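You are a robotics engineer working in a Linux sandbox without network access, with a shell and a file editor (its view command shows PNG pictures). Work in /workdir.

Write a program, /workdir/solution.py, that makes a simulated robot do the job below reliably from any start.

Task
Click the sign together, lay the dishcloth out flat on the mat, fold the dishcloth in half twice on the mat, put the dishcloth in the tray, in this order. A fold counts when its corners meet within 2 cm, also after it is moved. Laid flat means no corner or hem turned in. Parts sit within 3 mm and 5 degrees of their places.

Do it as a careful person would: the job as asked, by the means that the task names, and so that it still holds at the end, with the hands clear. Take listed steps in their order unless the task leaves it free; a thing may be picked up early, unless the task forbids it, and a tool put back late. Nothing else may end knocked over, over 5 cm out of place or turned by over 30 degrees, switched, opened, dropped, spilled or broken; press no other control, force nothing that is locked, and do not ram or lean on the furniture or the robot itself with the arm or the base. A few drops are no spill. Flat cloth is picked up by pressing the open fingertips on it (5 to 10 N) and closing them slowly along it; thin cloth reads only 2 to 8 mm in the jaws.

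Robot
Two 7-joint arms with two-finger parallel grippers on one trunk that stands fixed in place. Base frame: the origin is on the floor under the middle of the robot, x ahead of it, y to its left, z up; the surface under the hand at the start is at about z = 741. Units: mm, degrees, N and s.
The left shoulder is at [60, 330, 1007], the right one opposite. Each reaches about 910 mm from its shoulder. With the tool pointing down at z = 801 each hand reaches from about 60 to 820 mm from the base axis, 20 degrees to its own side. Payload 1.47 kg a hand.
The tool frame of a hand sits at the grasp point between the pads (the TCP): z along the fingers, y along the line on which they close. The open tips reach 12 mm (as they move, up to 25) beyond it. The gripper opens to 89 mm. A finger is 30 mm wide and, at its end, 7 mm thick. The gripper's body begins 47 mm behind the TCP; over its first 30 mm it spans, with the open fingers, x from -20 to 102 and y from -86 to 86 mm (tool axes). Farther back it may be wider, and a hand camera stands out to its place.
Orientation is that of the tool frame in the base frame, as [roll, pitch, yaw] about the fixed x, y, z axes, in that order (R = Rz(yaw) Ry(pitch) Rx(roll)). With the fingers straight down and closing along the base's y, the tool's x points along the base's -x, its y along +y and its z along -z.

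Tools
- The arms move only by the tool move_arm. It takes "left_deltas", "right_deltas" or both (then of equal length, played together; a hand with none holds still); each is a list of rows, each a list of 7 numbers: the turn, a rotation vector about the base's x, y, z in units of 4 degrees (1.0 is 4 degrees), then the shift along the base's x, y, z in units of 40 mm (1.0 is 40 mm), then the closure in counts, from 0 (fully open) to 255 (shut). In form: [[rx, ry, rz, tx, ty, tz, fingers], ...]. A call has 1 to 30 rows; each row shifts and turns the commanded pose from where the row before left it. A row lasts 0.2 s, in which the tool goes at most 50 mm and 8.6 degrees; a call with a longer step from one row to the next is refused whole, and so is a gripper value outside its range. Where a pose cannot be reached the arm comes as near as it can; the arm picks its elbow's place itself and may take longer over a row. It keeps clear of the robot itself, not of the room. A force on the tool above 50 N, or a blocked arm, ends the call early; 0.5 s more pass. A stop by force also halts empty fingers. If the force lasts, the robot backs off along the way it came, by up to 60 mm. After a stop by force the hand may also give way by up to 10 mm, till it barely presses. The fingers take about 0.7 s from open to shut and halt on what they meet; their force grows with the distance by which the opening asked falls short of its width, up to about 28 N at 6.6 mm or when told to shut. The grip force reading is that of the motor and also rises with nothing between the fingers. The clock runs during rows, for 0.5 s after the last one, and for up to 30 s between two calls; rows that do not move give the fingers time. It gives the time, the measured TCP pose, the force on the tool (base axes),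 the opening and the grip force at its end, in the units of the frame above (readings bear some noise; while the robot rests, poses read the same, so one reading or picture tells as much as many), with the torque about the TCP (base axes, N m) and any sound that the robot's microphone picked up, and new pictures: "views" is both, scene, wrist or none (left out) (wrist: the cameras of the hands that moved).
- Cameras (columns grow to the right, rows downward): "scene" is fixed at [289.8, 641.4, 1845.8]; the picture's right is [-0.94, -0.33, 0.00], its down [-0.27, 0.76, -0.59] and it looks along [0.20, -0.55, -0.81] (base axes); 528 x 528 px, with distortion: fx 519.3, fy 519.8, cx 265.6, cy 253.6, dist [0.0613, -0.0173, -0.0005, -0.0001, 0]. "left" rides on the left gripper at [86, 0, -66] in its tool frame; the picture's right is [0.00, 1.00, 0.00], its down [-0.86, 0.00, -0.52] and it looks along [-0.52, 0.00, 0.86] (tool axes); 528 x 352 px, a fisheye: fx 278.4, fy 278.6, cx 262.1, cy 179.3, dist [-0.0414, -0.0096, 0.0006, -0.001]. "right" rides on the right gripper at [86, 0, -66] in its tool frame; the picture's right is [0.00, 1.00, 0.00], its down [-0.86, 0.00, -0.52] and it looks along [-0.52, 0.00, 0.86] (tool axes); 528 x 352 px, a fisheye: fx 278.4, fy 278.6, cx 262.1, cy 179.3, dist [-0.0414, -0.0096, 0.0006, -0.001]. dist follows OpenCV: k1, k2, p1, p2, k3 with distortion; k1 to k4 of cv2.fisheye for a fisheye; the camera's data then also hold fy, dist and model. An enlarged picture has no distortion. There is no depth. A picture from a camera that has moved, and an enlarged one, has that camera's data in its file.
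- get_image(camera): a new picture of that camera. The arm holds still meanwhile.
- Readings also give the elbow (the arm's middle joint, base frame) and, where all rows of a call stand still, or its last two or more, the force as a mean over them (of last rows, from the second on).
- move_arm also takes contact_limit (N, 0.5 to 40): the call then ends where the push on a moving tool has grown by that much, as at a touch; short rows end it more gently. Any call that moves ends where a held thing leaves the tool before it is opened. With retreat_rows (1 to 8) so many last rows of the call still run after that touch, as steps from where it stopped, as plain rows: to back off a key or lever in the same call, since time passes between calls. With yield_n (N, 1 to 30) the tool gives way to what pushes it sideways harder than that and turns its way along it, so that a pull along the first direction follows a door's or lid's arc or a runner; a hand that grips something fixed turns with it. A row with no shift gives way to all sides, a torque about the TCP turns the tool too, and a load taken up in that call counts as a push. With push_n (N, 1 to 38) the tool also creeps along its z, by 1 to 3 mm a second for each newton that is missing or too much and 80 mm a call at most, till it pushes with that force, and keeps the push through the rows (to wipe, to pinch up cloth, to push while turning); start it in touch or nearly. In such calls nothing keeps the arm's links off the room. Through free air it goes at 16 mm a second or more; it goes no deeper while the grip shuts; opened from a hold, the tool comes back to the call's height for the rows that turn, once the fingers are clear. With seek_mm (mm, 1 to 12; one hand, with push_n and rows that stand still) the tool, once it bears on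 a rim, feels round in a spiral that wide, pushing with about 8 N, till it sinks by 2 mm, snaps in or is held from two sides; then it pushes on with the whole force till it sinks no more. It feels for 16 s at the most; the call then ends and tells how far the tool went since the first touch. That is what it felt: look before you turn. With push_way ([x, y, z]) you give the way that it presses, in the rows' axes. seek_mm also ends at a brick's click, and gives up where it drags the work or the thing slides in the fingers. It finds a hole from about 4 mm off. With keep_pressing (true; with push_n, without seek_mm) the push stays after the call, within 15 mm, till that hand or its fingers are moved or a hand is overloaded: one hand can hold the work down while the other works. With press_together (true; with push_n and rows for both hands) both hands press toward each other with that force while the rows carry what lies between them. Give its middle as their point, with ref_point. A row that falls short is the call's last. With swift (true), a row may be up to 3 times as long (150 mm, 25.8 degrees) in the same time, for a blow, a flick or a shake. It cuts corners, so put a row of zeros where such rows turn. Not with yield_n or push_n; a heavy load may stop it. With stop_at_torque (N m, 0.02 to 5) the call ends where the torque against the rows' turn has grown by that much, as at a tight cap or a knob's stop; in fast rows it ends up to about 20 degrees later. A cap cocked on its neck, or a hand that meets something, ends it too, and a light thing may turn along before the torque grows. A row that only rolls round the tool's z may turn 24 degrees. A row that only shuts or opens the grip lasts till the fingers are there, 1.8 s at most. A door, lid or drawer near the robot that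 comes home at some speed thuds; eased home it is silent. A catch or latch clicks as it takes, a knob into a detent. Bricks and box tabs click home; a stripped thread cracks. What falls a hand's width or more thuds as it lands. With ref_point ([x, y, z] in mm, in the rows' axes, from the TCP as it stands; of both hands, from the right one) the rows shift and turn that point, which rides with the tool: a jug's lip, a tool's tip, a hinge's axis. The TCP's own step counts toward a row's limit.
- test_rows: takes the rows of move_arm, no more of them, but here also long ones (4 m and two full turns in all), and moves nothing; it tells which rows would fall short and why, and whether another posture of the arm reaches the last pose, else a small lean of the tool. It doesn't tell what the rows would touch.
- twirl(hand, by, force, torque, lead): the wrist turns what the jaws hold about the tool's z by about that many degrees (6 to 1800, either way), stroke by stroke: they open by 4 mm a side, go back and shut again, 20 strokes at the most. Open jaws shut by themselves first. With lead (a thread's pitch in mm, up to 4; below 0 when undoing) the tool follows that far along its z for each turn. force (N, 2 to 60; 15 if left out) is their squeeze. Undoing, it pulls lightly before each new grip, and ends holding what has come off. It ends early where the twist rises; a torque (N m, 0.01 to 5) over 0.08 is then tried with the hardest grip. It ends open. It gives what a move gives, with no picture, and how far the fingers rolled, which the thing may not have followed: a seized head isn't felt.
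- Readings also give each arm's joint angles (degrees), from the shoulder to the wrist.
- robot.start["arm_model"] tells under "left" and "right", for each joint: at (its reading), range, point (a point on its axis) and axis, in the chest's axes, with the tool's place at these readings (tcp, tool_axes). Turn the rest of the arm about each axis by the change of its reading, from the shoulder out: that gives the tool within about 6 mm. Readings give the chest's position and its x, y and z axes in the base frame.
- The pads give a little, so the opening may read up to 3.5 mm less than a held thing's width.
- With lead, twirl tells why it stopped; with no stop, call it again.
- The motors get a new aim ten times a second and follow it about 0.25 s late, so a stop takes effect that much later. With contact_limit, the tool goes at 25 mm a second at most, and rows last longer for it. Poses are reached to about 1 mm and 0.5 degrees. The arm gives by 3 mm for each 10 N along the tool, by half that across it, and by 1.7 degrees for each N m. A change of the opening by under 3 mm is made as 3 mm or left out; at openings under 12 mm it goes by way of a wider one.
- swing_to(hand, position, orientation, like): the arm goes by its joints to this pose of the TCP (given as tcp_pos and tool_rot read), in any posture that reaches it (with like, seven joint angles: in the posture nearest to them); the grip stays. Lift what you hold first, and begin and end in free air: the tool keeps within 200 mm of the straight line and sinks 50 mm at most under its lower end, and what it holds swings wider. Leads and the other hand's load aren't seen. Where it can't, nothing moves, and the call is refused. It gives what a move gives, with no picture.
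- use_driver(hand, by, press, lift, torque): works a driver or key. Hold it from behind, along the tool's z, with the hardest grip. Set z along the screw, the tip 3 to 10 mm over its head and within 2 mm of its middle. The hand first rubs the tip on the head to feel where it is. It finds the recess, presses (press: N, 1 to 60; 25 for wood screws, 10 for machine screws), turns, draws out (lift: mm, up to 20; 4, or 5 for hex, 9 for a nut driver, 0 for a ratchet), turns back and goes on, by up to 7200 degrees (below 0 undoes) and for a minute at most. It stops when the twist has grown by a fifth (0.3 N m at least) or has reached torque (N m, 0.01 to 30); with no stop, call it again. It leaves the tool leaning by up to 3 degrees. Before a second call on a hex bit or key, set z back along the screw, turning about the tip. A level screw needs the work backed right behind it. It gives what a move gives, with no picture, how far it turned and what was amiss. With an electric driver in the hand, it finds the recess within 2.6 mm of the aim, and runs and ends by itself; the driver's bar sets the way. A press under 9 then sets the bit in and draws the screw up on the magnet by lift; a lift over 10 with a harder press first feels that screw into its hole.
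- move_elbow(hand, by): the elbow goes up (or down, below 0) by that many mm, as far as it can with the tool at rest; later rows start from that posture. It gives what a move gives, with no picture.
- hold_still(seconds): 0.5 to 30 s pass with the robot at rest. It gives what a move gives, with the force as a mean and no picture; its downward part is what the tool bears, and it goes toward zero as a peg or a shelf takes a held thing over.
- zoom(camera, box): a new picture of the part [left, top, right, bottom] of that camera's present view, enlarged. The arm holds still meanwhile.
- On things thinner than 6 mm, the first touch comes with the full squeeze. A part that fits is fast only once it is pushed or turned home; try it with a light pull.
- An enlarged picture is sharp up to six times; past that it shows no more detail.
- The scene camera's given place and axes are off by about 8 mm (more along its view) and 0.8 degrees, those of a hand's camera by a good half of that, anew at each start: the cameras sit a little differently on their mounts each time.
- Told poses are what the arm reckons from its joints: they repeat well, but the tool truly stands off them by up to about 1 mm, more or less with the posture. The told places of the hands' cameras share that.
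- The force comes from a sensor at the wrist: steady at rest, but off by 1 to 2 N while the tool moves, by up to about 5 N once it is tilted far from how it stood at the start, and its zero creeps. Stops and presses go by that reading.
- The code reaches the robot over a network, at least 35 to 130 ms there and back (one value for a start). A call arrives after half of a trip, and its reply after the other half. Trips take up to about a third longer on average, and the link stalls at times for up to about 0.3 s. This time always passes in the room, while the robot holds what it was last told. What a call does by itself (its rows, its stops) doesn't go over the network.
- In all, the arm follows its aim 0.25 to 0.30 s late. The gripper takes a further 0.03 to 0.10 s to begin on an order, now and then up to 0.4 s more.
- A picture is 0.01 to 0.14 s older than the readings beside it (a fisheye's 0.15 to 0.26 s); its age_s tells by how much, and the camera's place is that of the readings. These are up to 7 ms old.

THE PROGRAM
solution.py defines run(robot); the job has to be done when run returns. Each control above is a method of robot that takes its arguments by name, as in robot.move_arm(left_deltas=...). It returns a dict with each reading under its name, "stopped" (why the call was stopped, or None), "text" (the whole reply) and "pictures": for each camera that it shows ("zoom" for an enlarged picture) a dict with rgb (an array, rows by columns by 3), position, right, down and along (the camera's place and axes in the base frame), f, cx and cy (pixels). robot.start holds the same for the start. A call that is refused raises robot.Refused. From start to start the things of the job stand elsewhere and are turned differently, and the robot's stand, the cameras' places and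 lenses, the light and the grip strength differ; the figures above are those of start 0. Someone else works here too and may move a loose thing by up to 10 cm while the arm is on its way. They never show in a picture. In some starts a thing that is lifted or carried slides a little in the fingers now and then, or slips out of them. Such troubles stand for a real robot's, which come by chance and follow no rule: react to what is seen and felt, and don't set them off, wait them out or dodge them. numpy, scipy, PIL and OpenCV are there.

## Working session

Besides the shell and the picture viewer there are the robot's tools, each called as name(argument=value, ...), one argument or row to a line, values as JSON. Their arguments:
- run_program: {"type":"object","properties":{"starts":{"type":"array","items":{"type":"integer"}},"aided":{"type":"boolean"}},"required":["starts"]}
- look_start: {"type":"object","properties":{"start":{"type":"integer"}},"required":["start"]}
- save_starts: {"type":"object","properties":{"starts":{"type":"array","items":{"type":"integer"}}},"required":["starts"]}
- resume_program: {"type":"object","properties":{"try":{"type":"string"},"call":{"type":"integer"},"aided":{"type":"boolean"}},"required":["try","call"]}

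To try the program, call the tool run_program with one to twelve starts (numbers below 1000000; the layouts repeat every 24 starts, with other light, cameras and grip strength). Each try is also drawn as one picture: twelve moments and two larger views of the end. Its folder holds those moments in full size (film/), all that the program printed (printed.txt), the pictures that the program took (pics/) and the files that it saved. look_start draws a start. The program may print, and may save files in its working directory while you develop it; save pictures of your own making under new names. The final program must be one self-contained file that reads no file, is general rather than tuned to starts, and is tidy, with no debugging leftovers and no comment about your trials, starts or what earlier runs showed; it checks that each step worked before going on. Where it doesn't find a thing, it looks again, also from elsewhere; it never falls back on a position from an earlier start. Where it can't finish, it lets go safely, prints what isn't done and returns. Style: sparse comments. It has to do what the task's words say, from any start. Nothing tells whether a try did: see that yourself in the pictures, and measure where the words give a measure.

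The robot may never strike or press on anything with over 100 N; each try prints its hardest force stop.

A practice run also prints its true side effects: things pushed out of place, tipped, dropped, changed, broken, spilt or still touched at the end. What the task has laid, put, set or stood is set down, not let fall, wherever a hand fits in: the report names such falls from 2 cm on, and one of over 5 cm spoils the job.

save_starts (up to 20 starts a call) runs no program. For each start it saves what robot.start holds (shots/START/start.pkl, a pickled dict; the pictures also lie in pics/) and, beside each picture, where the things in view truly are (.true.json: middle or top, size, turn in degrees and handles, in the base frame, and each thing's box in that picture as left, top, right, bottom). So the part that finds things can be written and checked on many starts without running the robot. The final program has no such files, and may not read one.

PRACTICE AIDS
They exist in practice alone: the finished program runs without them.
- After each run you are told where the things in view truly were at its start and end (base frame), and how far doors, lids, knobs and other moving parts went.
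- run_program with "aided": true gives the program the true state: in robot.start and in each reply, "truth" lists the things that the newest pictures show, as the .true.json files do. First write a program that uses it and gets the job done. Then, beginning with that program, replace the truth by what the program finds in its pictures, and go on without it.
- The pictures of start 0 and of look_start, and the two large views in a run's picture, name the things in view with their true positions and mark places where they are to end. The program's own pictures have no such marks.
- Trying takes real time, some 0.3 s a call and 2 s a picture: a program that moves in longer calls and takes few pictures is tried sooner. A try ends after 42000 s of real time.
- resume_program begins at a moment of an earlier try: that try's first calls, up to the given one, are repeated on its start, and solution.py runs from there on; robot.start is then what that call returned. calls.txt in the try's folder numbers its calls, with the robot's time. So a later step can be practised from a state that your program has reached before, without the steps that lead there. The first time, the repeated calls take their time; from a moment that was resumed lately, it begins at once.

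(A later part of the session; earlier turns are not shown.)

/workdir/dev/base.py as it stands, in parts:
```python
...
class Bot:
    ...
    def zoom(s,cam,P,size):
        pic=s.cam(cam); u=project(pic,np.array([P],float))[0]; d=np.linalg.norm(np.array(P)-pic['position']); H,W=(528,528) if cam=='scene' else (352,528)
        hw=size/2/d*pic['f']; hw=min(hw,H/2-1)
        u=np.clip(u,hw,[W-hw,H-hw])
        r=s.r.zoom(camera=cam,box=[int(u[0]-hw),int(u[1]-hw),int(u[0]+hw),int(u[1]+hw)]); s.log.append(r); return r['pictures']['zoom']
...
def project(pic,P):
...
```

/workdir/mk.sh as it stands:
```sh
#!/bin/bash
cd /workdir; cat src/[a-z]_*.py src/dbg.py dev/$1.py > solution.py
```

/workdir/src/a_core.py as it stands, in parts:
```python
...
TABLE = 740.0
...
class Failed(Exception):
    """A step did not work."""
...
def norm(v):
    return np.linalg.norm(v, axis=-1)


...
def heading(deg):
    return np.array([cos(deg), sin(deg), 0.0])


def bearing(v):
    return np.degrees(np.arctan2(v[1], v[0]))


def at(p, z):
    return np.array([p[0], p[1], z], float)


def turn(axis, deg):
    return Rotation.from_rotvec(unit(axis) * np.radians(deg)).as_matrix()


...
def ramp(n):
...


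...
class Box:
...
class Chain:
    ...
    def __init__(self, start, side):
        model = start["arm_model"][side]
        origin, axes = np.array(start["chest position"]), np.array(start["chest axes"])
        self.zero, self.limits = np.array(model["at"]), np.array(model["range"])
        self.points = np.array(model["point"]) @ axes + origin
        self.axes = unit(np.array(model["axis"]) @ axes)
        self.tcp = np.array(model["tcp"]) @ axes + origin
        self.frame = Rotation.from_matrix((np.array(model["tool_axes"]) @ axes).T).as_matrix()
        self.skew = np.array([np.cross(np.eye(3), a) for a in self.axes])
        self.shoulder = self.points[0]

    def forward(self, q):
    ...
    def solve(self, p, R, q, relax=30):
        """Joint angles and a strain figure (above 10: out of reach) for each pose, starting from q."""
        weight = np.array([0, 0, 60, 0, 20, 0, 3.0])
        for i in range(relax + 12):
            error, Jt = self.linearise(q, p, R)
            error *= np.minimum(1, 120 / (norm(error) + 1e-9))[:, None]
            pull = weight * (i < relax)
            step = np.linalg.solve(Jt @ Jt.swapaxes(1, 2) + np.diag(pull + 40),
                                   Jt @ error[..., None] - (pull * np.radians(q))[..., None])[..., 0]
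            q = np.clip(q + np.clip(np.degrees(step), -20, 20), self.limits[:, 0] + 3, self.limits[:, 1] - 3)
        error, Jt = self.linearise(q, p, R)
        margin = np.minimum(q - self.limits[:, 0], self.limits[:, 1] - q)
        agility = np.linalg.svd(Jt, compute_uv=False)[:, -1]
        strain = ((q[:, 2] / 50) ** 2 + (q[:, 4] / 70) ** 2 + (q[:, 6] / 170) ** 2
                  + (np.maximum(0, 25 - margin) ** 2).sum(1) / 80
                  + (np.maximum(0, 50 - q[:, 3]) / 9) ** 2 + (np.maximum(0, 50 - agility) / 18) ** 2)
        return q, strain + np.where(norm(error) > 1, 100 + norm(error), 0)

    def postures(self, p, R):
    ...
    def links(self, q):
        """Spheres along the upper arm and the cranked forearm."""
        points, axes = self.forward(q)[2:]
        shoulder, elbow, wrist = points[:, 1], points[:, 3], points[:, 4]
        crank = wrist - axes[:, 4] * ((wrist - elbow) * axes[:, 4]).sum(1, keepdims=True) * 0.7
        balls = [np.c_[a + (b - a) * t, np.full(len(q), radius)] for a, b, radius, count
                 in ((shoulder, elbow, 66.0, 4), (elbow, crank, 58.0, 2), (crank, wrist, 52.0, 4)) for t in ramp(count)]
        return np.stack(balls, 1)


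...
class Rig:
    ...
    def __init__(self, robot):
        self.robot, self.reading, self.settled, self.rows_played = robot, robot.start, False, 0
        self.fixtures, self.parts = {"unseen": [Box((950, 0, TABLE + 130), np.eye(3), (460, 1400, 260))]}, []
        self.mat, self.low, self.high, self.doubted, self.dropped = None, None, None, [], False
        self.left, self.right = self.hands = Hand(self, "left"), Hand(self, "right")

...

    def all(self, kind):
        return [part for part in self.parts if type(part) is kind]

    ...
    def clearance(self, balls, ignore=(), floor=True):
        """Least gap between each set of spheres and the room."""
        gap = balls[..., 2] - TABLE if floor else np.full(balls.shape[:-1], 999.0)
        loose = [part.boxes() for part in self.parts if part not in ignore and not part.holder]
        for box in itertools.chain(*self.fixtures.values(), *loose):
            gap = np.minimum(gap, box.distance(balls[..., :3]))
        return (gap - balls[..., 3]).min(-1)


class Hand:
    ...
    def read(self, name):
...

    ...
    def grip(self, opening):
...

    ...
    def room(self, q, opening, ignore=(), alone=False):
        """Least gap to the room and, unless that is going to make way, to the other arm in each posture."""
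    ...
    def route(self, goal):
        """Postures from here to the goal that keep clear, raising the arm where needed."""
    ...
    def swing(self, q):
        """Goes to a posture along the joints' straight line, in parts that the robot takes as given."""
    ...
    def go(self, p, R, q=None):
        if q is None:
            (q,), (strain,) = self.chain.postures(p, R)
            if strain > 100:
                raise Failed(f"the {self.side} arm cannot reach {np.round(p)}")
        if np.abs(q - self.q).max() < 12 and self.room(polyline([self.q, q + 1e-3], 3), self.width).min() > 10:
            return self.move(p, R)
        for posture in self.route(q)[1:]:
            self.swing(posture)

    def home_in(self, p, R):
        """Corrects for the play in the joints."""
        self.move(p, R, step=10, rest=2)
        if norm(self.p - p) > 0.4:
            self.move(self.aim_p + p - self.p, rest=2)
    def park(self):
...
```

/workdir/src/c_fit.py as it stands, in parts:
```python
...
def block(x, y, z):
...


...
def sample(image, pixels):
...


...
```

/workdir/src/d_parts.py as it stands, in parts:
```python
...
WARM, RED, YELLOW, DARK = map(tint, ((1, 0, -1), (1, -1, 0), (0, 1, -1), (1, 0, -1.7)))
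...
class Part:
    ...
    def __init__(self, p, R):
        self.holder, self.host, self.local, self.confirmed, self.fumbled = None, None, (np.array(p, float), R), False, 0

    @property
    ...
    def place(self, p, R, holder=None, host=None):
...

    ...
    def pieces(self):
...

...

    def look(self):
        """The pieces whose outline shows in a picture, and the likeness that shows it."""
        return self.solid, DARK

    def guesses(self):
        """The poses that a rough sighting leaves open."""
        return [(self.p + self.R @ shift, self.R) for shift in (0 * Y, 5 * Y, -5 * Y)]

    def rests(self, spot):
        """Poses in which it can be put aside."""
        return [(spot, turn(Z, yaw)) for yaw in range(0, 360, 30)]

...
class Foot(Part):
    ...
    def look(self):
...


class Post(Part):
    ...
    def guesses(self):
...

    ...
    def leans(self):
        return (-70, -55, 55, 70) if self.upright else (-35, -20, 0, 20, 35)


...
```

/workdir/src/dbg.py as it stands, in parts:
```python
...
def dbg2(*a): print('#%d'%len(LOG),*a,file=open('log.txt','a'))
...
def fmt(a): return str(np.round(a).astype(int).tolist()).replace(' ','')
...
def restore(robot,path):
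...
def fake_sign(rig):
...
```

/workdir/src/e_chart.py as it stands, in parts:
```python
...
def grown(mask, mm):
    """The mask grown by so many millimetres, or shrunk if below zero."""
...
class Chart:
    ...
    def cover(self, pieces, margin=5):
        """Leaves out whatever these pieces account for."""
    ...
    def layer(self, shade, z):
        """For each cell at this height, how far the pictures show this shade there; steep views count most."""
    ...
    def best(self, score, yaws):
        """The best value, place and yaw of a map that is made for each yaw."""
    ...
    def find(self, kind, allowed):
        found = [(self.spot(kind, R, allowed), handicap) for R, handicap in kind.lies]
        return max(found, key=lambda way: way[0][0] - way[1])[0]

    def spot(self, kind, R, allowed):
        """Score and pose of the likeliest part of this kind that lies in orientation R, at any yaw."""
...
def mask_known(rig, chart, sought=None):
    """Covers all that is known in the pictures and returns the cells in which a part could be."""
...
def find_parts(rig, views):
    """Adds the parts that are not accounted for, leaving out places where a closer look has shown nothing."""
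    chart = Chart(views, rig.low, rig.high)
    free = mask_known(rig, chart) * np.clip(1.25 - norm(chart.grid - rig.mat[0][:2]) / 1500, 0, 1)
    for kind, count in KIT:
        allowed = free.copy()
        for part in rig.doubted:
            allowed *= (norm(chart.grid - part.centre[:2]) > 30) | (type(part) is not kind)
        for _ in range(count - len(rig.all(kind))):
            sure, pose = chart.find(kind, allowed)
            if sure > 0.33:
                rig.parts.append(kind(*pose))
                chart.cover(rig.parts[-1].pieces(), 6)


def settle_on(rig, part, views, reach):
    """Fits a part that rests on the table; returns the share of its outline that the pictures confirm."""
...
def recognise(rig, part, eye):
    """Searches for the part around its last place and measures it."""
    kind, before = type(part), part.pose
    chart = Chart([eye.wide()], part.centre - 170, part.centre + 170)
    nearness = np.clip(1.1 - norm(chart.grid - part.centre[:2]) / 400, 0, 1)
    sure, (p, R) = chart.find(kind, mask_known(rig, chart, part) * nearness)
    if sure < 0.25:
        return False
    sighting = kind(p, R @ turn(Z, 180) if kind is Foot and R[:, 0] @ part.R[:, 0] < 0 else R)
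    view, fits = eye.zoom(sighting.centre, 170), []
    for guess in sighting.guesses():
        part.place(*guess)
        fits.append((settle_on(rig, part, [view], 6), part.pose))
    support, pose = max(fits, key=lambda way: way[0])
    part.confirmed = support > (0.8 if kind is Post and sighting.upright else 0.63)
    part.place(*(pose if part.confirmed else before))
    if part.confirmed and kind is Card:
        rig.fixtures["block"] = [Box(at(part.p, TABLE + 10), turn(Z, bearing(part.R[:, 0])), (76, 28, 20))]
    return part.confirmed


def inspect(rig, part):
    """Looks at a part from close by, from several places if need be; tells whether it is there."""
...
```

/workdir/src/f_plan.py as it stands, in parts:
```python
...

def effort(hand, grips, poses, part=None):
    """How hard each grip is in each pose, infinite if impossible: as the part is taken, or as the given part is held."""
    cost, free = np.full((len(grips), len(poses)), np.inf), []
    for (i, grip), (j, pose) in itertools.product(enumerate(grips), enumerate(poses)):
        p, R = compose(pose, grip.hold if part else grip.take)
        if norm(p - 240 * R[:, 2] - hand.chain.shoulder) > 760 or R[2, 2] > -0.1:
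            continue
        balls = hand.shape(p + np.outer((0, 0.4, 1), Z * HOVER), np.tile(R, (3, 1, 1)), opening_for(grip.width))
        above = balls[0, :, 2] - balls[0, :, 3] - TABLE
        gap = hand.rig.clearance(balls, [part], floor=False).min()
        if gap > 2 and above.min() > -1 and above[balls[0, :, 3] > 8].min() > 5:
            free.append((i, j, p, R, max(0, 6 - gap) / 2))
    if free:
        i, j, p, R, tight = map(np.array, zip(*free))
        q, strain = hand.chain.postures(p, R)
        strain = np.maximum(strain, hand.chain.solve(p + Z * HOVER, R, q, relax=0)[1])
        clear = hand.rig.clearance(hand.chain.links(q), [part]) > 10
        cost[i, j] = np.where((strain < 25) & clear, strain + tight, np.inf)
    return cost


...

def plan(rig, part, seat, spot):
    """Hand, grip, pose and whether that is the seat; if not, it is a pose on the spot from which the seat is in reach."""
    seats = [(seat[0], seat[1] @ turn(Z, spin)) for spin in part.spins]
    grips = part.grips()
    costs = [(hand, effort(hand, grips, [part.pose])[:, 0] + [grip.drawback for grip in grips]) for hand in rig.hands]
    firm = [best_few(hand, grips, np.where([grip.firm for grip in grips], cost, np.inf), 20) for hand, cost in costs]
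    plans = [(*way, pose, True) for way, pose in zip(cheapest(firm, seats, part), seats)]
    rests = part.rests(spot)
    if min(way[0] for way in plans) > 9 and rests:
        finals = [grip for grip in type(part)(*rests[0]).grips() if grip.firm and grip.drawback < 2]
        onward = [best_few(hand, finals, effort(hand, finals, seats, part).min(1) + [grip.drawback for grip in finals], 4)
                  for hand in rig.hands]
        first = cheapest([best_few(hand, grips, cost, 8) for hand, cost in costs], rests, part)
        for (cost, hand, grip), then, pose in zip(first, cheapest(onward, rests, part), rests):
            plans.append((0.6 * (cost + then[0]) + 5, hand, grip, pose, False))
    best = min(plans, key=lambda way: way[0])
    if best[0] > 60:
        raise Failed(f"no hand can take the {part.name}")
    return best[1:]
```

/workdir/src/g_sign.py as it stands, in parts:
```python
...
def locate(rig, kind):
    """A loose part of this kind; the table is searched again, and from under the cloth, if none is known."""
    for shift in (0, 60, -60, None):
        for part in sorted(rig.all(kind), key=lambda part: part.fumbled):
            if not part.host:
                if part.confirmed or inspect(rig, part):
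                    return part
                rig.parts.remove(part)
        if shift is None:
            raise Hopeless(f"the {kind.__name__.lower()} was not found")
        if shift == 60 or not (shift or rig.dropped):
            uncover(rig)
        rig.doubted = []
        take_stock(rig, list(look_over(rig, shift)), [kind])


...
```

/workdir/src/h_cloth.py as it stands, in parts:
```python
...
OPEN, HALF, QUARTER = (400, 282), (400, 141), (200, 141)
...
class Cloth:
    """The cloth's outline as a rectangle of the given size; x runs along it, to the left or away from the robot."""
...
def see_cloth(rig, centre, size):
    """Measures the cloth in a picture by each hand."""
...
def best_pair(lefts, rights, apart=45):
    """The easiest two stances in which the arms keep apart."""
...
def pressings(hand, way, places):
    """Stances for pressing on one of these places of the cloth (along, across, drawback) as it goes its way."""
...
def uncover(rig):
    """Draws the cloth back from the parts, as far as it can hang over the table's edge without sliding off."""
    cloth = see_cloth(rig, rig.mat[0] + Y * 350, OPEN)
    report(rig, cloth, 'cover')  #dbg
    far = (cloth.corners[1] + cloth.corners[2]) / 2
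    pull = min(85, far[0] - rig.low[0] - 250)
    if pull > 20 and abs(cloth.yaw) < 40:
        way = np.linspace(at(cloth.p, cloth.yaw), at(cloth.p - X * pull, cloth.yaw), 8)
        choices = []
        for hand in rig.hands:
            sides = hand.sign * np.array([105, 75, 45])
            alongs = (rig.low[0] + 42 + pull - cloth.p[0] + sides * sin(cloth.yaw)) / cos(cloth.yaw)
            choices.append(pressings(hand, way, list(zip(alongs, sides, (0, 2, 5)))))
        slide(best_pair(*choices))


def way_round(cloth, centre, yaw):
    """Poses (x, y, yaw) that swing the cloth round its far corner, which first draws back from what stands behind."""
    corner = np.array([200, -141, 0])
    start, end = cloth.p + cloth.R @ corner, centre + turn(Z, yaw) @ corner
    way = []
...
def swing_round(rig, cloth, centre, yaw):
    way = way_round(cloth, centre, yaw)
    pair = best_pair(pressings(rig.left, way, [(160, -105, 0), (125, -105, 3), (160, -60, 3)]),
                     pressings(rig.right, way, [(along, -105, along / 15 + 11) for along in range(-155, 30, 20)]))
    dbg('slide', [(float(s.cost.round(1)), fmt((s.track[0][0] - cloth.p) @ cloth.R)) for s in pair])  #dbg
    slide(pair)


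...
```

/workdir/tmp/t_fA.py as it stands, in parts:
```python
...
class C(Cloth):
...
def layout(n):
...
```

View /workdir/tmp/a.png

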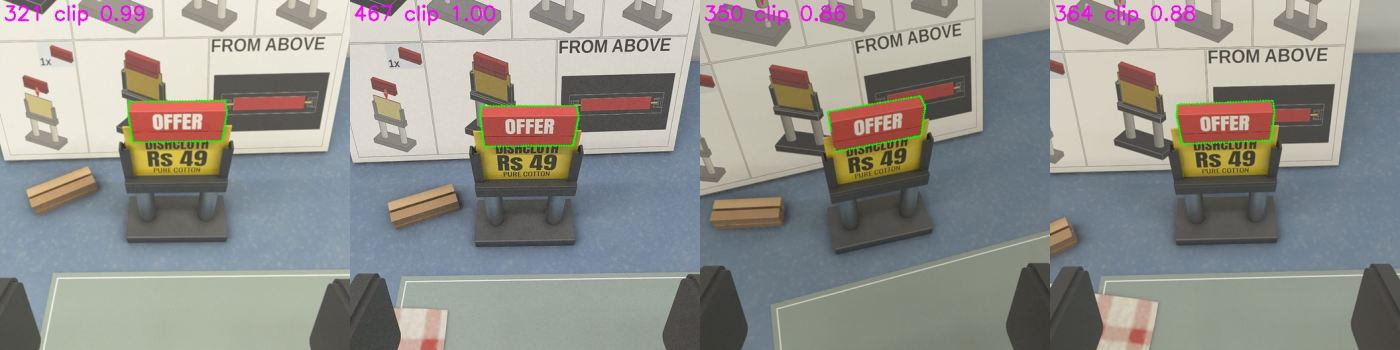

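```bash
cd /workdir && python - <<'EOF'
def sub(f,a,b,n=1):
    s=open('src/'+f).read(); assert s.count(a)>=1,(f,a); open('src/'+f,'w').write(s.replace(a,b,n))
sub('a_core.py','''        """Spheres along the upper arm and the cranked forearm."""''','''        """Spheres along the base, the upper arm and the cranked forearm."""''')
sub('a_core.py','''                 in ((shoulder, elbow, 66.0, 4), (elbow, crank, 58.0, 2), (crank, wrist, 52.0, 4)) for t in ramp(count)]''',
'''                 in ((shoulder - Z * 200, shoulder, 76.0, 2), (shoulder, elbow, 66.0, 4), (elbow, crank, 58.0, 2), (crank, wrist, 52.0, 4))
                 for t in ramp(count)]''')
sub('h_cloth.py','''pressings(rig.left, way, [(160, -105, 0), (125, -105, 3), (160, -60, 3)]),
                     pressings(rig.right, way, [(along, -105, along / 15 + 11) for along in range(-155, 30, 20)]))''',
'''pressings(rig.left, way, [(160, -105, 0), (125, -105, 3), (160, -60, 3), (165, -10, 6)]),
                     pressings(rig.right, way, [(along, -105, along / 15 + 11) for along in range(-155, 70, 20)]))''')
EOF
cat > tmp/t_sw.py <<'EOF'
exec(open('/workdir/tmp/t_fA.py').read().split("if __name__")[0])
import sys
def slide(pair):
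    b=pair[1].bodies[:1]; base=np.array([[60,330,z] for z in (907,1007)]); g=(norm(b[0,:,None,:3]-base)-b[0,:,None,3]-76).min()
    print(' |',[(int(s.cost),fmt((s.track[0][0]-CL.p)@CL.R[:,:2])) for s in pair],'base %.0f'%g,end='')
dbg=lambda *a:0
for n in eval(sys.argv[1]):
    rig=layout(n); M=rig.mat[0]
    for f in glob.glob('/workdir/shots/%d/pics/*.true.json'%n):
        j=json.load(open(f)); j=j if isinstance(j,list) else next(v for v in j.values() if isinstance(v,list))
        for t in j:
            if t['name']=='dishcloth': K=np.array(t['own_corners'])
    far=K[K[:,0].argsort()[2:]]; far=far[far[:,1].argsort()]; yaw=bearing(far[1]-far[0])-90; mid=at(far.mean(0),740)
    print(n,fmt(M[:2]),'yaw %.0f'%yaw,end='')
    for pull in (0,min(85,mid[0]-rig.low[0]-250)):
        CL=C(mid-heading(yaw)*200-X*pull,OPEN,yaw); print(' pull %.0f'%pull,end='')
        try: swing_round(rig,CL,M,90)
        except Failed: print(' | FAIL',end='')
    print()
EOF
python tmp/t_sw.py "range(24)"
```

```text
0 [490,-98] yaw -21 pull 0 | [(6, '[165,-10]'), (6, '[-75,-105]')] base 194 pull 85 | [(0, '[160,-105]'), (19, '[-1,-111]')] base 162
1 [490,2] yaw -1 pull 0 | [(0, '[160,-105]'), (3, '[-115,-105]')] base 176 pull 85 | [(6, '[165,-10]'), (7, '[-55,-105]')] base 158
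2 [492,-100] yaw -4 pull 0 | [(0, '[160,-105]'), (4, '[-95,-105]')] base 213 pull 85 | [(6, '[165,-10]'), (10, '[-15,-105]')] base 212
3 [440,-146] yaw 4 pull 0 | [(0, '[160,-105]'), (3, '[-115,-105]')] base 203 pull 85 | [(3, '[160,-60]'), (9, '[-35,-105]')] base 194
4 [438,-148] yaw -17 pull 0 | [(3, '[160,-60]'), (6, '[-75,-105]')] base 143 pull 85 | [(8, '[166,-99]'), (11, '[5,-105]')] base 148
5 [440,-48] yaw 13 pull 0 | [(0, '[160,-105]'), (2, '[-135,-105]')] base 147 pull 85 | [(6, '[165,-10]'), (8, '[-35,-105]')] base 148
6 [440,54] yaw -9 pull 0 | [(0, '[160,-105]'), (4, '[-95,-105]')] base 118 pull 85 | [(0, '[160,-105]'), (17, '[-21,-111]')] base 73
7 [390,-48] yaw -19 pull 0 | [(3, '[160,-60]'), (6, '[-75,-105]')] base 78 pull 85 | [(9, '[166,-99]'), (11, '[5,-105]')] base 77
8 [440,2] yaw -21 pull 0 | [(6, '[165,-10]'), (6, '[-75,-105]')] base 125 pull 85 | [(0, '[160,-105]'), (19, '[-1,-111]')] base 87
9 [440,-148] yaw 2 pull 0 | [(1, '[160,-105]'), (2, '[-135,-105]')] base 196 pull 85 | [(0, '[160,-105]'), (4, '[-95,-105]')] base 156
10 [490,-48] yaw 7 pull 0 | [(0, '[160,-105]'), (2, '[-135,-105]')] base 185 pull 85 | [(6, '[165,-10]'), (7, '[-55,-105]')] base 176
11 [440,52] yaw -14 pull 0 | [(0, '[160,-105]'), (14, '[-75,-114]')] base 93 pull 85 | [(3, '[160,-60]'), (23, '[5,-114]')] base 89
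12 [440,-50] yaw -7 pull 0 | [(3, '[160,-60]'), (6, '[-75,-105]')] base 148 pull 84 | [(0, '[160,-105]'), (19, '[-1,-111]')] base 133
13 [390,-50] yaw -14 pull 0 | [(3, '[160,-60]'), (6, '[-75,-105]')] base 87 pull 85 | [(0, '[160,-105]'), (18, '[-15,-114]')] base 87
14 [540,-50] yaw -23 pull 0 | [(0, '[160,-105]'), (14, '[-81,-111]')] base 150 pull 85 | [(0, '[160,-105]'), (19, '[-1,-111]')] base 156
15 [440,0] yaw 24 pull 0 | [(0, '[160,-105]'), (0, '[-155,-105]')] base 192 pull 85 | [(0, '[160,-105]'), (0, '[-155,-105]')] base 122
16 [490,-100] yaw -4 pull 0 | [(0, '[160,-105]'), (3, '[-115,-105]')] base 207 pull 85 | [(6, '[165,-10]'), (8, '[-35,-105]')] base 206
17 [440,0] yaw -3 pull 0 | [(3, '[160,-60]'), (6, '[-75,-105]')] base 130 pull 80 | [(0, '[160,-105]'), (19, '[-1,-111]')] base 111
18 [490,50] yaw 6 pull 0 | [(0, '[160,-105]'), (11, '[-121,-111]')] base 111 pull 85 | [(0, '[160,-105]'), (16, '[-44,-105]')] base 58
19 [490,50] yaw 11 pull 0 | [(3, '[160,-60]'), (3, '[-155,-105]')] base 132 pull 85 | [(0, '[160,-105]'), (13, '[-81,-111]')] base 105
20 [440,-50] yaw 3 pull 0 | [(0, '[160,-105]'), (3, '[-115,-105]')] base 138 pull 85 | [(6, '[165,-10]'), (8, '[-35,-105]')] base 131
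21 [440,-50] yaw 20 pull 0 | [(0, '[160,-105]'), (0, '[-155,-105]')] base 132 pull 85 | [(0, '[160,-105]'), (6, '[-75,-105]')] base 115
22 [440,0] yaw -9 pull 0 | [(0, '[160,-105]'), (4, '[-95,-105]')] base 116 pull 85 | [(0, '[160,-105]'), (17, '[-21,-111]')] base 85
23 [490,-50] yaw 7 pull 0 | [(1, '[160,-105]'), (3, '[-115,-105]')] base 228 pull 85 | [(6, '[165,-10]'), (8, '[-35,-105]')] base 218
```

```bash
cd /workdir && for n in 85 86 87 89 90 91 94 95; do cp runs/128_start$n/state.pkl states/$n.pkl; done; cat > dev/e71.py <<'EOF'
def run(robot):
    rig=restore(robot,'/workdir/states/85.pkl'); fake_sign(rig); M=rig.mat[0]
    c=Cloth.__new__(Cloth); c.p=at(M+(-106,394,0),740); c.yaw=-17; way=way_round(c,M,90)
    rights=pressings(rig.right,way,[(along,-105,along/15+11) for along in range(-155,70,20)])
    rig.left.park(); h=rig.right; h.grip(45)
    for s in rights[:9]:
        p,R=s.track[0]; q=s.posture; el=h.chain.forward(q[None])[2][0]
        print('%.1f'%s.cost,fmt(p),'az',round(bearing(R[:,0])),'z',fmt(R[:,2]*100),'q',fmt(q),'elbow',fmt(el[3]),'wrist',fmt(el[5]),'room %.0f'%h.room(q[None],45)[0],end=' ')
        try: h.go(p+Z*60,R,q); print('OK')
        except Failed as e: print(str(e)[-60:],fmt(h.q))
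        h.park()
EOF
./mk.sh e71
```

```text
(no output)
```

run_program(
  starts=[85],
  aided=true,
)

```text
start 85: the program ran to its end; ended at 98 s after 37 calls; force stops 0; side effects: none; picture: runs/129_start85/film.png
truly, at the start (base frame, mm): card frame middle [709.0, -202.0, 768.0], turned -128.0 degrees; offer card middle [615.0, 223.0, 778.0], turned -64.0 degrees; header clip middle [547.0, 405.0, 755.0], turned 57.0 degrees; sign post middle [599.0, -66.0, 775.0], turned -109.0 degrees; sign post middle [591.0, -142.0, 749.0], turned -141.0 degrees; dishcloth middle [373.0, 349.0, 742.0], its own corners [[222.0, 549.0, 741.0], [165.0, 282.0, 697.0], [521.0, 160.0, 742.0], [585.0, 426.0, 751.0]], 100% lying open; mat top [390.0, -50.0, 741.0], turned -90.0 degrees; show tray top [501.0, -437.0, 744.0], turned -84.0 degrees; card block middle [613.0, 223.0, 750.0], turned -64.0 degrees; sign foot middle [615.0, 50.0, 752.0], turned -90.0 degrees; tray middle [501.0, -437.0, 771.0], turned -84.0 degrees; leaflet middle [774.0, 87.0, 873.0], turned -91.0 degrees
truly, at the end (base frame, mm): card frame middle [709.0, -202.0, 768.0], turned -128.0 degrees; offer card middle [615.0, 223.0, 778.0], turned -64.0 degrees; header clip middle [547.0, 405.0, 755.0], turned 57.0 degrees; sign post middle [599.0, -66.0, 775.0], turned -109.0 degrees; sign post middle [591.0, -142.0, 749.0], turned -141.0 degrees; dishcloth middle [373.0, 349.0, 742.0], its own corners [[222.0, 549.0, 741.0], [165.0, 282.0, 697.0], [521.0, 160.0, 742.0], [585.0, 426.0, 751.0]], 100% lying open; mat top [390.0, -50.0, 741.0], turned -90.0 degrees; show tray top [501.0, -437.0, 744.0], turned -84.0 degrees; tray middle [501.0, -437.0, 771.0], turned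 -84.0 degrees
10.3 [239,250,764] az -17 z [0,0,-100] q [74,35,-2,92,1,53,89] elbow [119,-127,1216] wrist [216,178,1071] room 36 OK
10.4 [239,250,764] az 28 z [0,0,-100] q [74,35,-1,92,1,53,44] elbow [121,-127,1216] wrist [216,178,1071] room 38 OK
10.7 [239,250,764] az 73 z [0,0,-100] q [73,35,0,92,0,53,0] elbow [122,-128,1216] wrist [217,177,1071] room 38 OK
11.6 [258,244,764] az -17 z [0,0,-100] q [72,35,-2,92,1,53,87] elbow [126,-129,1216] wrist [232,173,1071] room 56 OK
11.7 [258,244,764] az 28 z [0,0,-100] q [72,35,-1,92,1,53,43] elbow [127,-129,1216] wrist [233,173,1071] room 58 OK
11.9 [239,250,764] az -62 z [0,0,-100] q [75,35,-3,92,2,53,134] elbow [117,-126,1216] wrist [215,178,1071] room 41 OK
12.1 [258,244,764] az 73 z [0,0,-100] q [71,35,0,92,0,53,-2] elbow [129,-130,1216] wrist [233,172,1071] room 57 OK
12.9 [277,238,764] az -17 z [0,0,-100] q [70,35,-2,92,1,53,85] elbow [133,-130,1215] wrist [249,168,1071] room 61 OK
13.0 [277,238,764] az 28 z [0,0,-100] q [70,35,-1,92,1,53,41] elbow [134,-131,1215] wrist [250,168,1071] room 61 OK
```

```bash
cd /workdir && cat > dev/e71.py <<'EOF'
def run(robot):
    rig=restore(robot,'/workdir/states/85.pkl'); fake_sign(rig); M=rig.mat[0]
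    c=Cloth.__new__(Cloth); c.p=at(M+(-106,394,0),740); c.yaw=-17; way=way_round(c,M,90)
    rights=pressings(rig.right,way,[(along,-105,along/15+11) for along in range(-155,70,20)])
    lefts=pressings(rig.left,way,[(160, -105, 0), (125, -105, 3), (160, -60, 3), (165, -10, 6)])
    for k in range(6):
        pair=best_pair(lefts,rights); rights=[s for s in rights if s is not pair[1]]
        a, b = (stance.bodies[:, stance.bodies[0, :, 3] > 10] for stance in pair)
        g=(norm(a[:, :, None, :3] - b[:, None, :, :3]) - a[:, :, None, 3] - b[:, None, :, 3]); print('gaps',fmt(g.min((1,2))),end=' ')
        rig.left.park(); rig.right.park()
        for s in pair[::-1]:
            h=s.hand; h.grip(45); p,R=s.track[0]; q=s.posture; el=h.chain.forward(q[None])[2][0]
            print(h.side,'%.1f'%s.cost,fmt(p),'az',round(bearing(R[:,0])),'z',fmt(R[:,2]*100),'wrist',fmt(el[5]),'room %.0f'%h.room(q[None],45)[0],end=' ')
            try: h.go(p+Z*60,R,q); print('OK')
            except Failed as e: print(str(e)[-40:],fmt(q),fmt(h.q)); break
EOF
./mk.sh e71
```

```text
(no output)
```

run_program(
  starts=[85],
  aided=true,
)

```text
start 85: the program ran to its end; ended at 105 s after 39 calls; force stops 0; side effects: none; picture: runs/130_start85/film.png
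truly, at the start (base frame, mm): card frame middle [709.0, -202.0, 768.0], turned -128.0 degrees; offer card middle [615.0, 223.0, 778.0], turned -64.0 degrees; header clip middle [547.0, 405.0, 755.0], turned 57.0 degrees; sign post middle [599.0, -66.0, 775.0], turned -109.0 degrees; sign post middle [591.0, -142.0, 749.0], turned -141.0 degrees; dishcloth middle [373.0, 349.0, 742.0], its own corners [[222.0, 549.0, 741.0], [165.0, 282.0, 697.0], [521.0, 160.0, 742.0], [585.0, 426.0, 751.0]], 100% lying open; mat top [390.0, -50.0, 741.0], turned -90.0 degrees; show tray top [501.0, -437.0, 744.0], turned -84.0 degrees; card block middle [613.0, 223.0, 750.0], turned -64.0 degrees; sign foot middle [615.0, 50.0, 752.0], turned -90.0 degrees; tray middle [501.0, -437.0, 771.0], turned -84.0 degrees; leaflet middle [774.0, 87.0, 873.0], turned -91.0 degrees
truly, at the end (base frame, mm): card frame middle [709.0, -202.0, 768.0], turned -128.0 degrees; offer card middle [615.0, 223.0, 778.0], turned -64.0 degrees; header clip middle [547.0, 405.0, 755.0], turned 57.0 degrees; sign post middle [599.0, -66.0, 775.0], turned -109.0 degrees; sign post middle [591.0, -142.0, 749.0], turned -141.0 degrees; dishcloth middle [373.0, 349.0, 742.0], its own corners [[222.0, 549.0, 741.0], [165.0, 282.0, 697.0], [521.0, 160.0, 742.0], [585.0, 426.0, 751.0]], 100% lying open; mat top [390.0, -50.0, 741.0], turned -90.0 degrees; show tray top [501.0, -437.0, 744.0], turned -84.0 degrees; card block middle [613.0, 223.0, 750.0], turned -64.0 degrees; sign foot middle [615.0, 50.0, 752.0], turned -90.0 degrees; leaflet middle [774.0, 87.0, 873.0], turned -91.0 degrees
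gaps [46,64,74,74,74,74,74] right 19.0 [236,242,768] az 73 z [11,36,-93] wrist [188,86,1029] room 45 OK
left 0.2 [406,199,764] az -62 z [0,0,-100] wrist [335,226,1071] room 12 OK
gaps [49,54,54,54,54,54,54] right 19.6 [250,240,768] az 28 z [33,18,-93] wrist [179,122,1046] room 25 ed: it found no way there; nothing moved [82,27,-8,111,-25,30,68] [65,21,-5,113,-23,36,60]
gaps [63,66,66,66,66,66,66] right 10.4 [239,250,764] az 28 z [0,0,-100] wrist [216,178,1071] room 38 OK
left 9.8 [414,203,768] az -152 z [-33,-18,-93] wrist [424,251,1082] room 21 OK
gaps [63,71,71,71,71,71,71] right 10.7 [239,250,764] az 73 z [0,0,-100] wrist [217,177,1071] room 38 OK
left 9.8 [414,203,768] az -152 z [-33,-18,-93] wrist [424,251,1082] room 20 OK
gaps [47,47,47,47,47,47,47] right 11.7 [258,244,764] az 28 z [0,0,-100] wrist [233,173,1071] room 58 OK
left 9.8 [414,203,768] az -152 z [-33,-18,-93] wrist [424,251,1082] room 9 OK
gaps [51,51,51,51,51,51,51] right 12.1 [258,244,764] az 73 z [0,0,-100] wrist [233,172,1071] room 57 OK
left 9.8 [414,203,768] az -152 z [-33,-18,-93] wrist [424,251,1082] room 9 OK
```

```bash
cd /workdir && cat > tmp/ed.py <<'EOF'
def sub(f,a,b,n=1):
    f='/workdir/src/'+f; s=open(f).read(); assert s.count(a)>=1,(f,a); open(f,'w').write(s.replace(a,b,n))
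EOF
python - <<'EOF'
exec(open('/workdir/tmp/ed.py').read())
sub('a_core.py','''        self.shoulder = self.points[0]
''','''        self.shoulder, self.balked = self.points[0], np.empty((0, 7))
''')
sub('a_core.py','''(np.maximum(0, 50 - agility) / 18) ** 2)
''','''(np.maximum(0, 50 - agility) / 18) ** 2
                  + 5 * (np.abs(q[:, None] - self.balked).max(2) < 10).sum(1))
''')
sub('a_core.py','''        for box in itertools.chain(*self.fixtures.values(), *loose):''','''        for box in itertools.chain([self.trunk], *self.fixtures.values(), *loose):''')
sub('a_core.py','''        self.mat, self.low,''','''        self.trunk = Box((-35, 0, 1100), np.eye(3), (140, 340, 720))
        self.mat, self.low,''')
sub('a_core.py','''        for posture in self.route(q)[1:]:
            self.swing(posture)
''','''        try:
            for posture in self.route(q)[1:]:
                self.swing(posture)
        except Failed:
            self.chain.balked = np.vstack([self.chain.balked, q])
            raise
''')
# desperate grips
sub('f_plan.py','''def effort(hand, grips, poses, part=None):''','''def effort(hand, grips, poses, part=None, least_gap=2):''')
sub('f_plan.py','''        if gap > 2 and''','''        if gap > least_gap and''')
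sub('f_plan.py','''def plan(rig, part, seat, spot):
''','''def makeshifts(grip):
    """Ways round an obstacle: the jaws skewed so that they turn the part as they close, or set off to one side."""
    for side in (1, -1):
        if grip.width < 40:
            skew, tips = turn(grip.up, 16 * side), grip.take[0] + grip.take[1][:, 2] * 15
            yield grip._replace(take=(tips + skew @ (grip.take[0] - tips), skew @ grip.take[1]), firm=False)
        else:
            yield grip._replace(**{name: (p + R[:, 0] * 9 * side, R) for name, (p, R) in (("take", grip.take), ("hold", grip.hold))})


def plan(rig, part, seat, spot, cramped=False):
''')
sub('f_plan.py','''    costs = [(hand, effort(hand, grips, [part.pose])[:, 0] + [grip.drawback for grip in grips]) for hand in rig.hands]
''','''    grips += [other for grip in grips for other in makeshifts(grip) if cramped]
    costs = [(hand, effort(hand, grips, [part.pose], least_gap=-6 if cramped else 2)[:, 0] + [grip.drawback for grip in grips])
             for hand in rig.hands]
''')
sub('f_plan.py','''    if best[0] > 60:
        raise Failed(f"no hand can take the {part.name}")
    return best[1:]''','''    if best[0] < 60:
        return best[1:]
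    if cramped:
        part.confirmed = False
        raise Failed(f"no hand can take the {part.name}")
    return plan(rig, part, seat, spot, True)''')
sub('f_plan.py','''def makeshifts(grip):''','''def makeshifts(part, grip):''')
sub('f_plan.py','''turn(grip.up, 16 * side)''','''turn(part.R[2], 16 * side)''')
sub('f_plan.py','''makeshifts(grip) if''','''makeshifts(part, grip) if''')
sub('d_parts.py','''(-70, -55, 55, 70) if self.upright else (-35, -20, 0, 20, 35)''','''(-70, -55, 55, 70) if self.upright else (-35, -20, 0, 20, 35)''')
# lies, lettering, hemmed
sub('d_parts.py','''        self.holder, self.host, self.local, self.confirmed, self.fumbled = None, None, (np.array(p, float), R), False, 0
''','''        self.holder, self.host, self.local = None, None, (np.array(p, float), R)
        self.confirmed, self.touches_cloth, self.fumbled = False, False, 0
''')
sub('d_parts.py','''    def rests(self, spot):
        """Poses in which''','''    def read(self, view):
        """Settles what the outline leaves open."""

    def rests(self, spot):
        """Poses in which''')
sub('d_parts.py','''    def look(self):
        return self.solid, RED
''','''    def look(self):
        return self.solid, RED

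    def read(self, view):
        """Lying on its side, it shows its lettering toward its top."""
        if abs(self.R[2, 1]) > 0.5:
            lines = np.array([block(range(-18, 19), (6 * self.R[2, 1],), (z,)) for z in (7, 23)])
            lower, upper = sample(RED(view), view.project(lines @ self.R.T + self.p)).mean(1)
            if lower < upper:
                self.place(2 * self.centre - self.p, turn(Z, 180) @ self.R)
''')
sub('e_chart.py','''    sure, (p, R) = chart.find(kind, mask_known(rig, chart, part) * nearness)
    if sure < 0.25:
        return False
    sighting = kind(p, R @ turn(Z, 180) if kind is Foot and R[:, 0] @ part.R[:, 0] < 0 else R)
    view, fits = eye.zoom(sighting.centre, 170), []
    for guess in sighting.guesses():
        part.place(*guess)
        fits.append((settle_on(rig, part, [view], 6), part.pose))
    support, pose = max(fits, key=lambda way: way[0])
    part.confirmed = support > (0.8 if kind is Post and sighting.upright else 0.63)
    part.place(*(pose if part.confirmed else before))
    if part.confirmed and kind is Card:
        rig.fixtures["block"] = [Box(at(part.p, TABLE + 10), turn(Z, bearing(part.R[:, 0])), (76, 28, 20))]
    return part.confirmed
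''','''    found = chart.find(kind, mask_known(rig, chart, part) * nearness)
    if found[0][0] < 0.25:
        return False
    sightings = [kind(p, R @ turn(Z, 180) if kind is Foot and R[:, 0] @ part.R[:, 0] < 0 else R)
                 for sure, (p, R) in found[:None if rig.disturbed else 1] if sure > 0.25]
    view, fits = eye.zoom(sightings[0].centre, 170), []
    for guess in (guess for sighting in sightings for guess in sighting.guesses()):
        part.place(*guess)
        fits.append((settle_on(rig, part, [view], 6) - 0.17 * (kind is Post and part.upright), part.pose))
    support, pose = max(fits, key=lambda way: way[0])
    part.confirmed = support > 0.63
    part.place(*(pose if part.confirmed else before))
    if part.confirmed:
        part.read(view)
        chart.cover(part.pieces(), 3)
        cloth = grown(grown(chart.layer("cloth", TABLE + 5) > 0.5, -6), 6)
        part.touches_cloth = (cloth & (norm(chart.grid - part.centre[:2]) < 30)).sum() > 10
        dbg2('near cloth', part.name, np.min(norm(chart.grid - part.centre[:2])[cloth], initial=200).round(), part.touches_cloth)  #dbg
        if kind is Card:
            rig.fixtures["block"] = [Box(at(part.p, TABLE + 10), turn(Z, bearing(part.R[:, 0])), (76, 28, 20))]
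    return part.confirmed
''')
sub('e_chart.py','''        found = [(self.spot(kind, R, allowed), handicap) for R, handicap in kind.lies]
        return max(found, key=lambda way: way[0][0] - way[1])[0]
''','''        """Score and pose for each way in which such a part may lie, the likeliest first."""
        found = [(self.spot(kind, R, allowed), handicap) for R, handicap in kind.lies]
        return [way[0] for way in sorted(found, key=lambda way: way[1] - way[0][0])]
''')
sub('e_chart.py','''            sure, pose = chart.find(kind, allowed)
''','''            sure, pose = chart.find(kind, allowed)[0]
''')
sub('a_core.py','''self.doubted, self.dropped = None, None, None, [], False''','''self.doubted = None, None, None, []
        self.dropped, self.uncovered = False, False''')
sub('a_core.py','''    def all(self, kind):''','''    disturbed = property(lambda self: self.dropped or self.uncovered or any(part.fumbled > 1 for part in self.parts))

    def all(self, kind):''')
sub('g_sign.py','''                if part.confirmed or inspect(rig, part):
                    return part
''','''                if (part.confirmed or inspect(rig, part)) and part.touches_cloth and type(part) is not Card:
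                    uncover(rig)
                if part.confirmed or inspect(rig, part):
                    return part
''')
sub('h_cloth.py','''    cloth = see_cloth(rig, rig.mat[0] + Y * 350, OPEN)
''','''    if rig.uncovered:
        return
    cloth = see_cloth(rig, rig.mat[0] + Y * 350, OPEN)
''')
sub('h_cloth.py','''        slide(best_pair(*choices))


def way_round''','''        slide(best_pair(*choices))
    rig.uncovered = True
    for part in rig.parts:
        part.confirmed &= norm(part.p - far) > 220


def way_round''')
EOF
sed -n 1,32p src/g_sign.py
```

```text
# ---------------------------------------------------------------- handling the parts

SEATS = ((Post, Foot, (32, 0, 14)), (Post, Foot, (-32, 0, 14)), (Frame, Foot, (0, 0, 74)),
         (Card, Frame, (0, 0, 17)), (Clip, Card, (0, 0, 50)))


def locate(rig, kind):
    """A loose part of this kind; the table is searched again, and from under the cloth, if none is known."""
    for shift in (0, 60, -60, None):
        for part in sorted(rig.all(kind), key=lambda part: part.fumbled):
            if not part.host:
                if (part.confirmed or inspect(rig, part)) and part.touches_cloth and type(part) is not Card:
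                    uncover(rig)
                if part.confirmed or inspect(rig, part):
                    return part
                rig.parts.remove(part)
        if shift is None:
            raise Hopeless(f"the {kind.__name__.lower()} was not found")
        if shift == 60 or not (shift or rig.dropped):
            uncover(rig)
        rig.doubted = []
        take_stock(rig, list(look_over(rig, shift)), [kind])


def pick(hand, part, grip):
    p, R = compose(part.pose, grip.take)
    part.confirmed, part.fumbled = False, part.fumbled + 1
    hand.other.park()
    hand.grip(opening_for(grip.width))
    hand.go(p + Z * HOVER, R)
```

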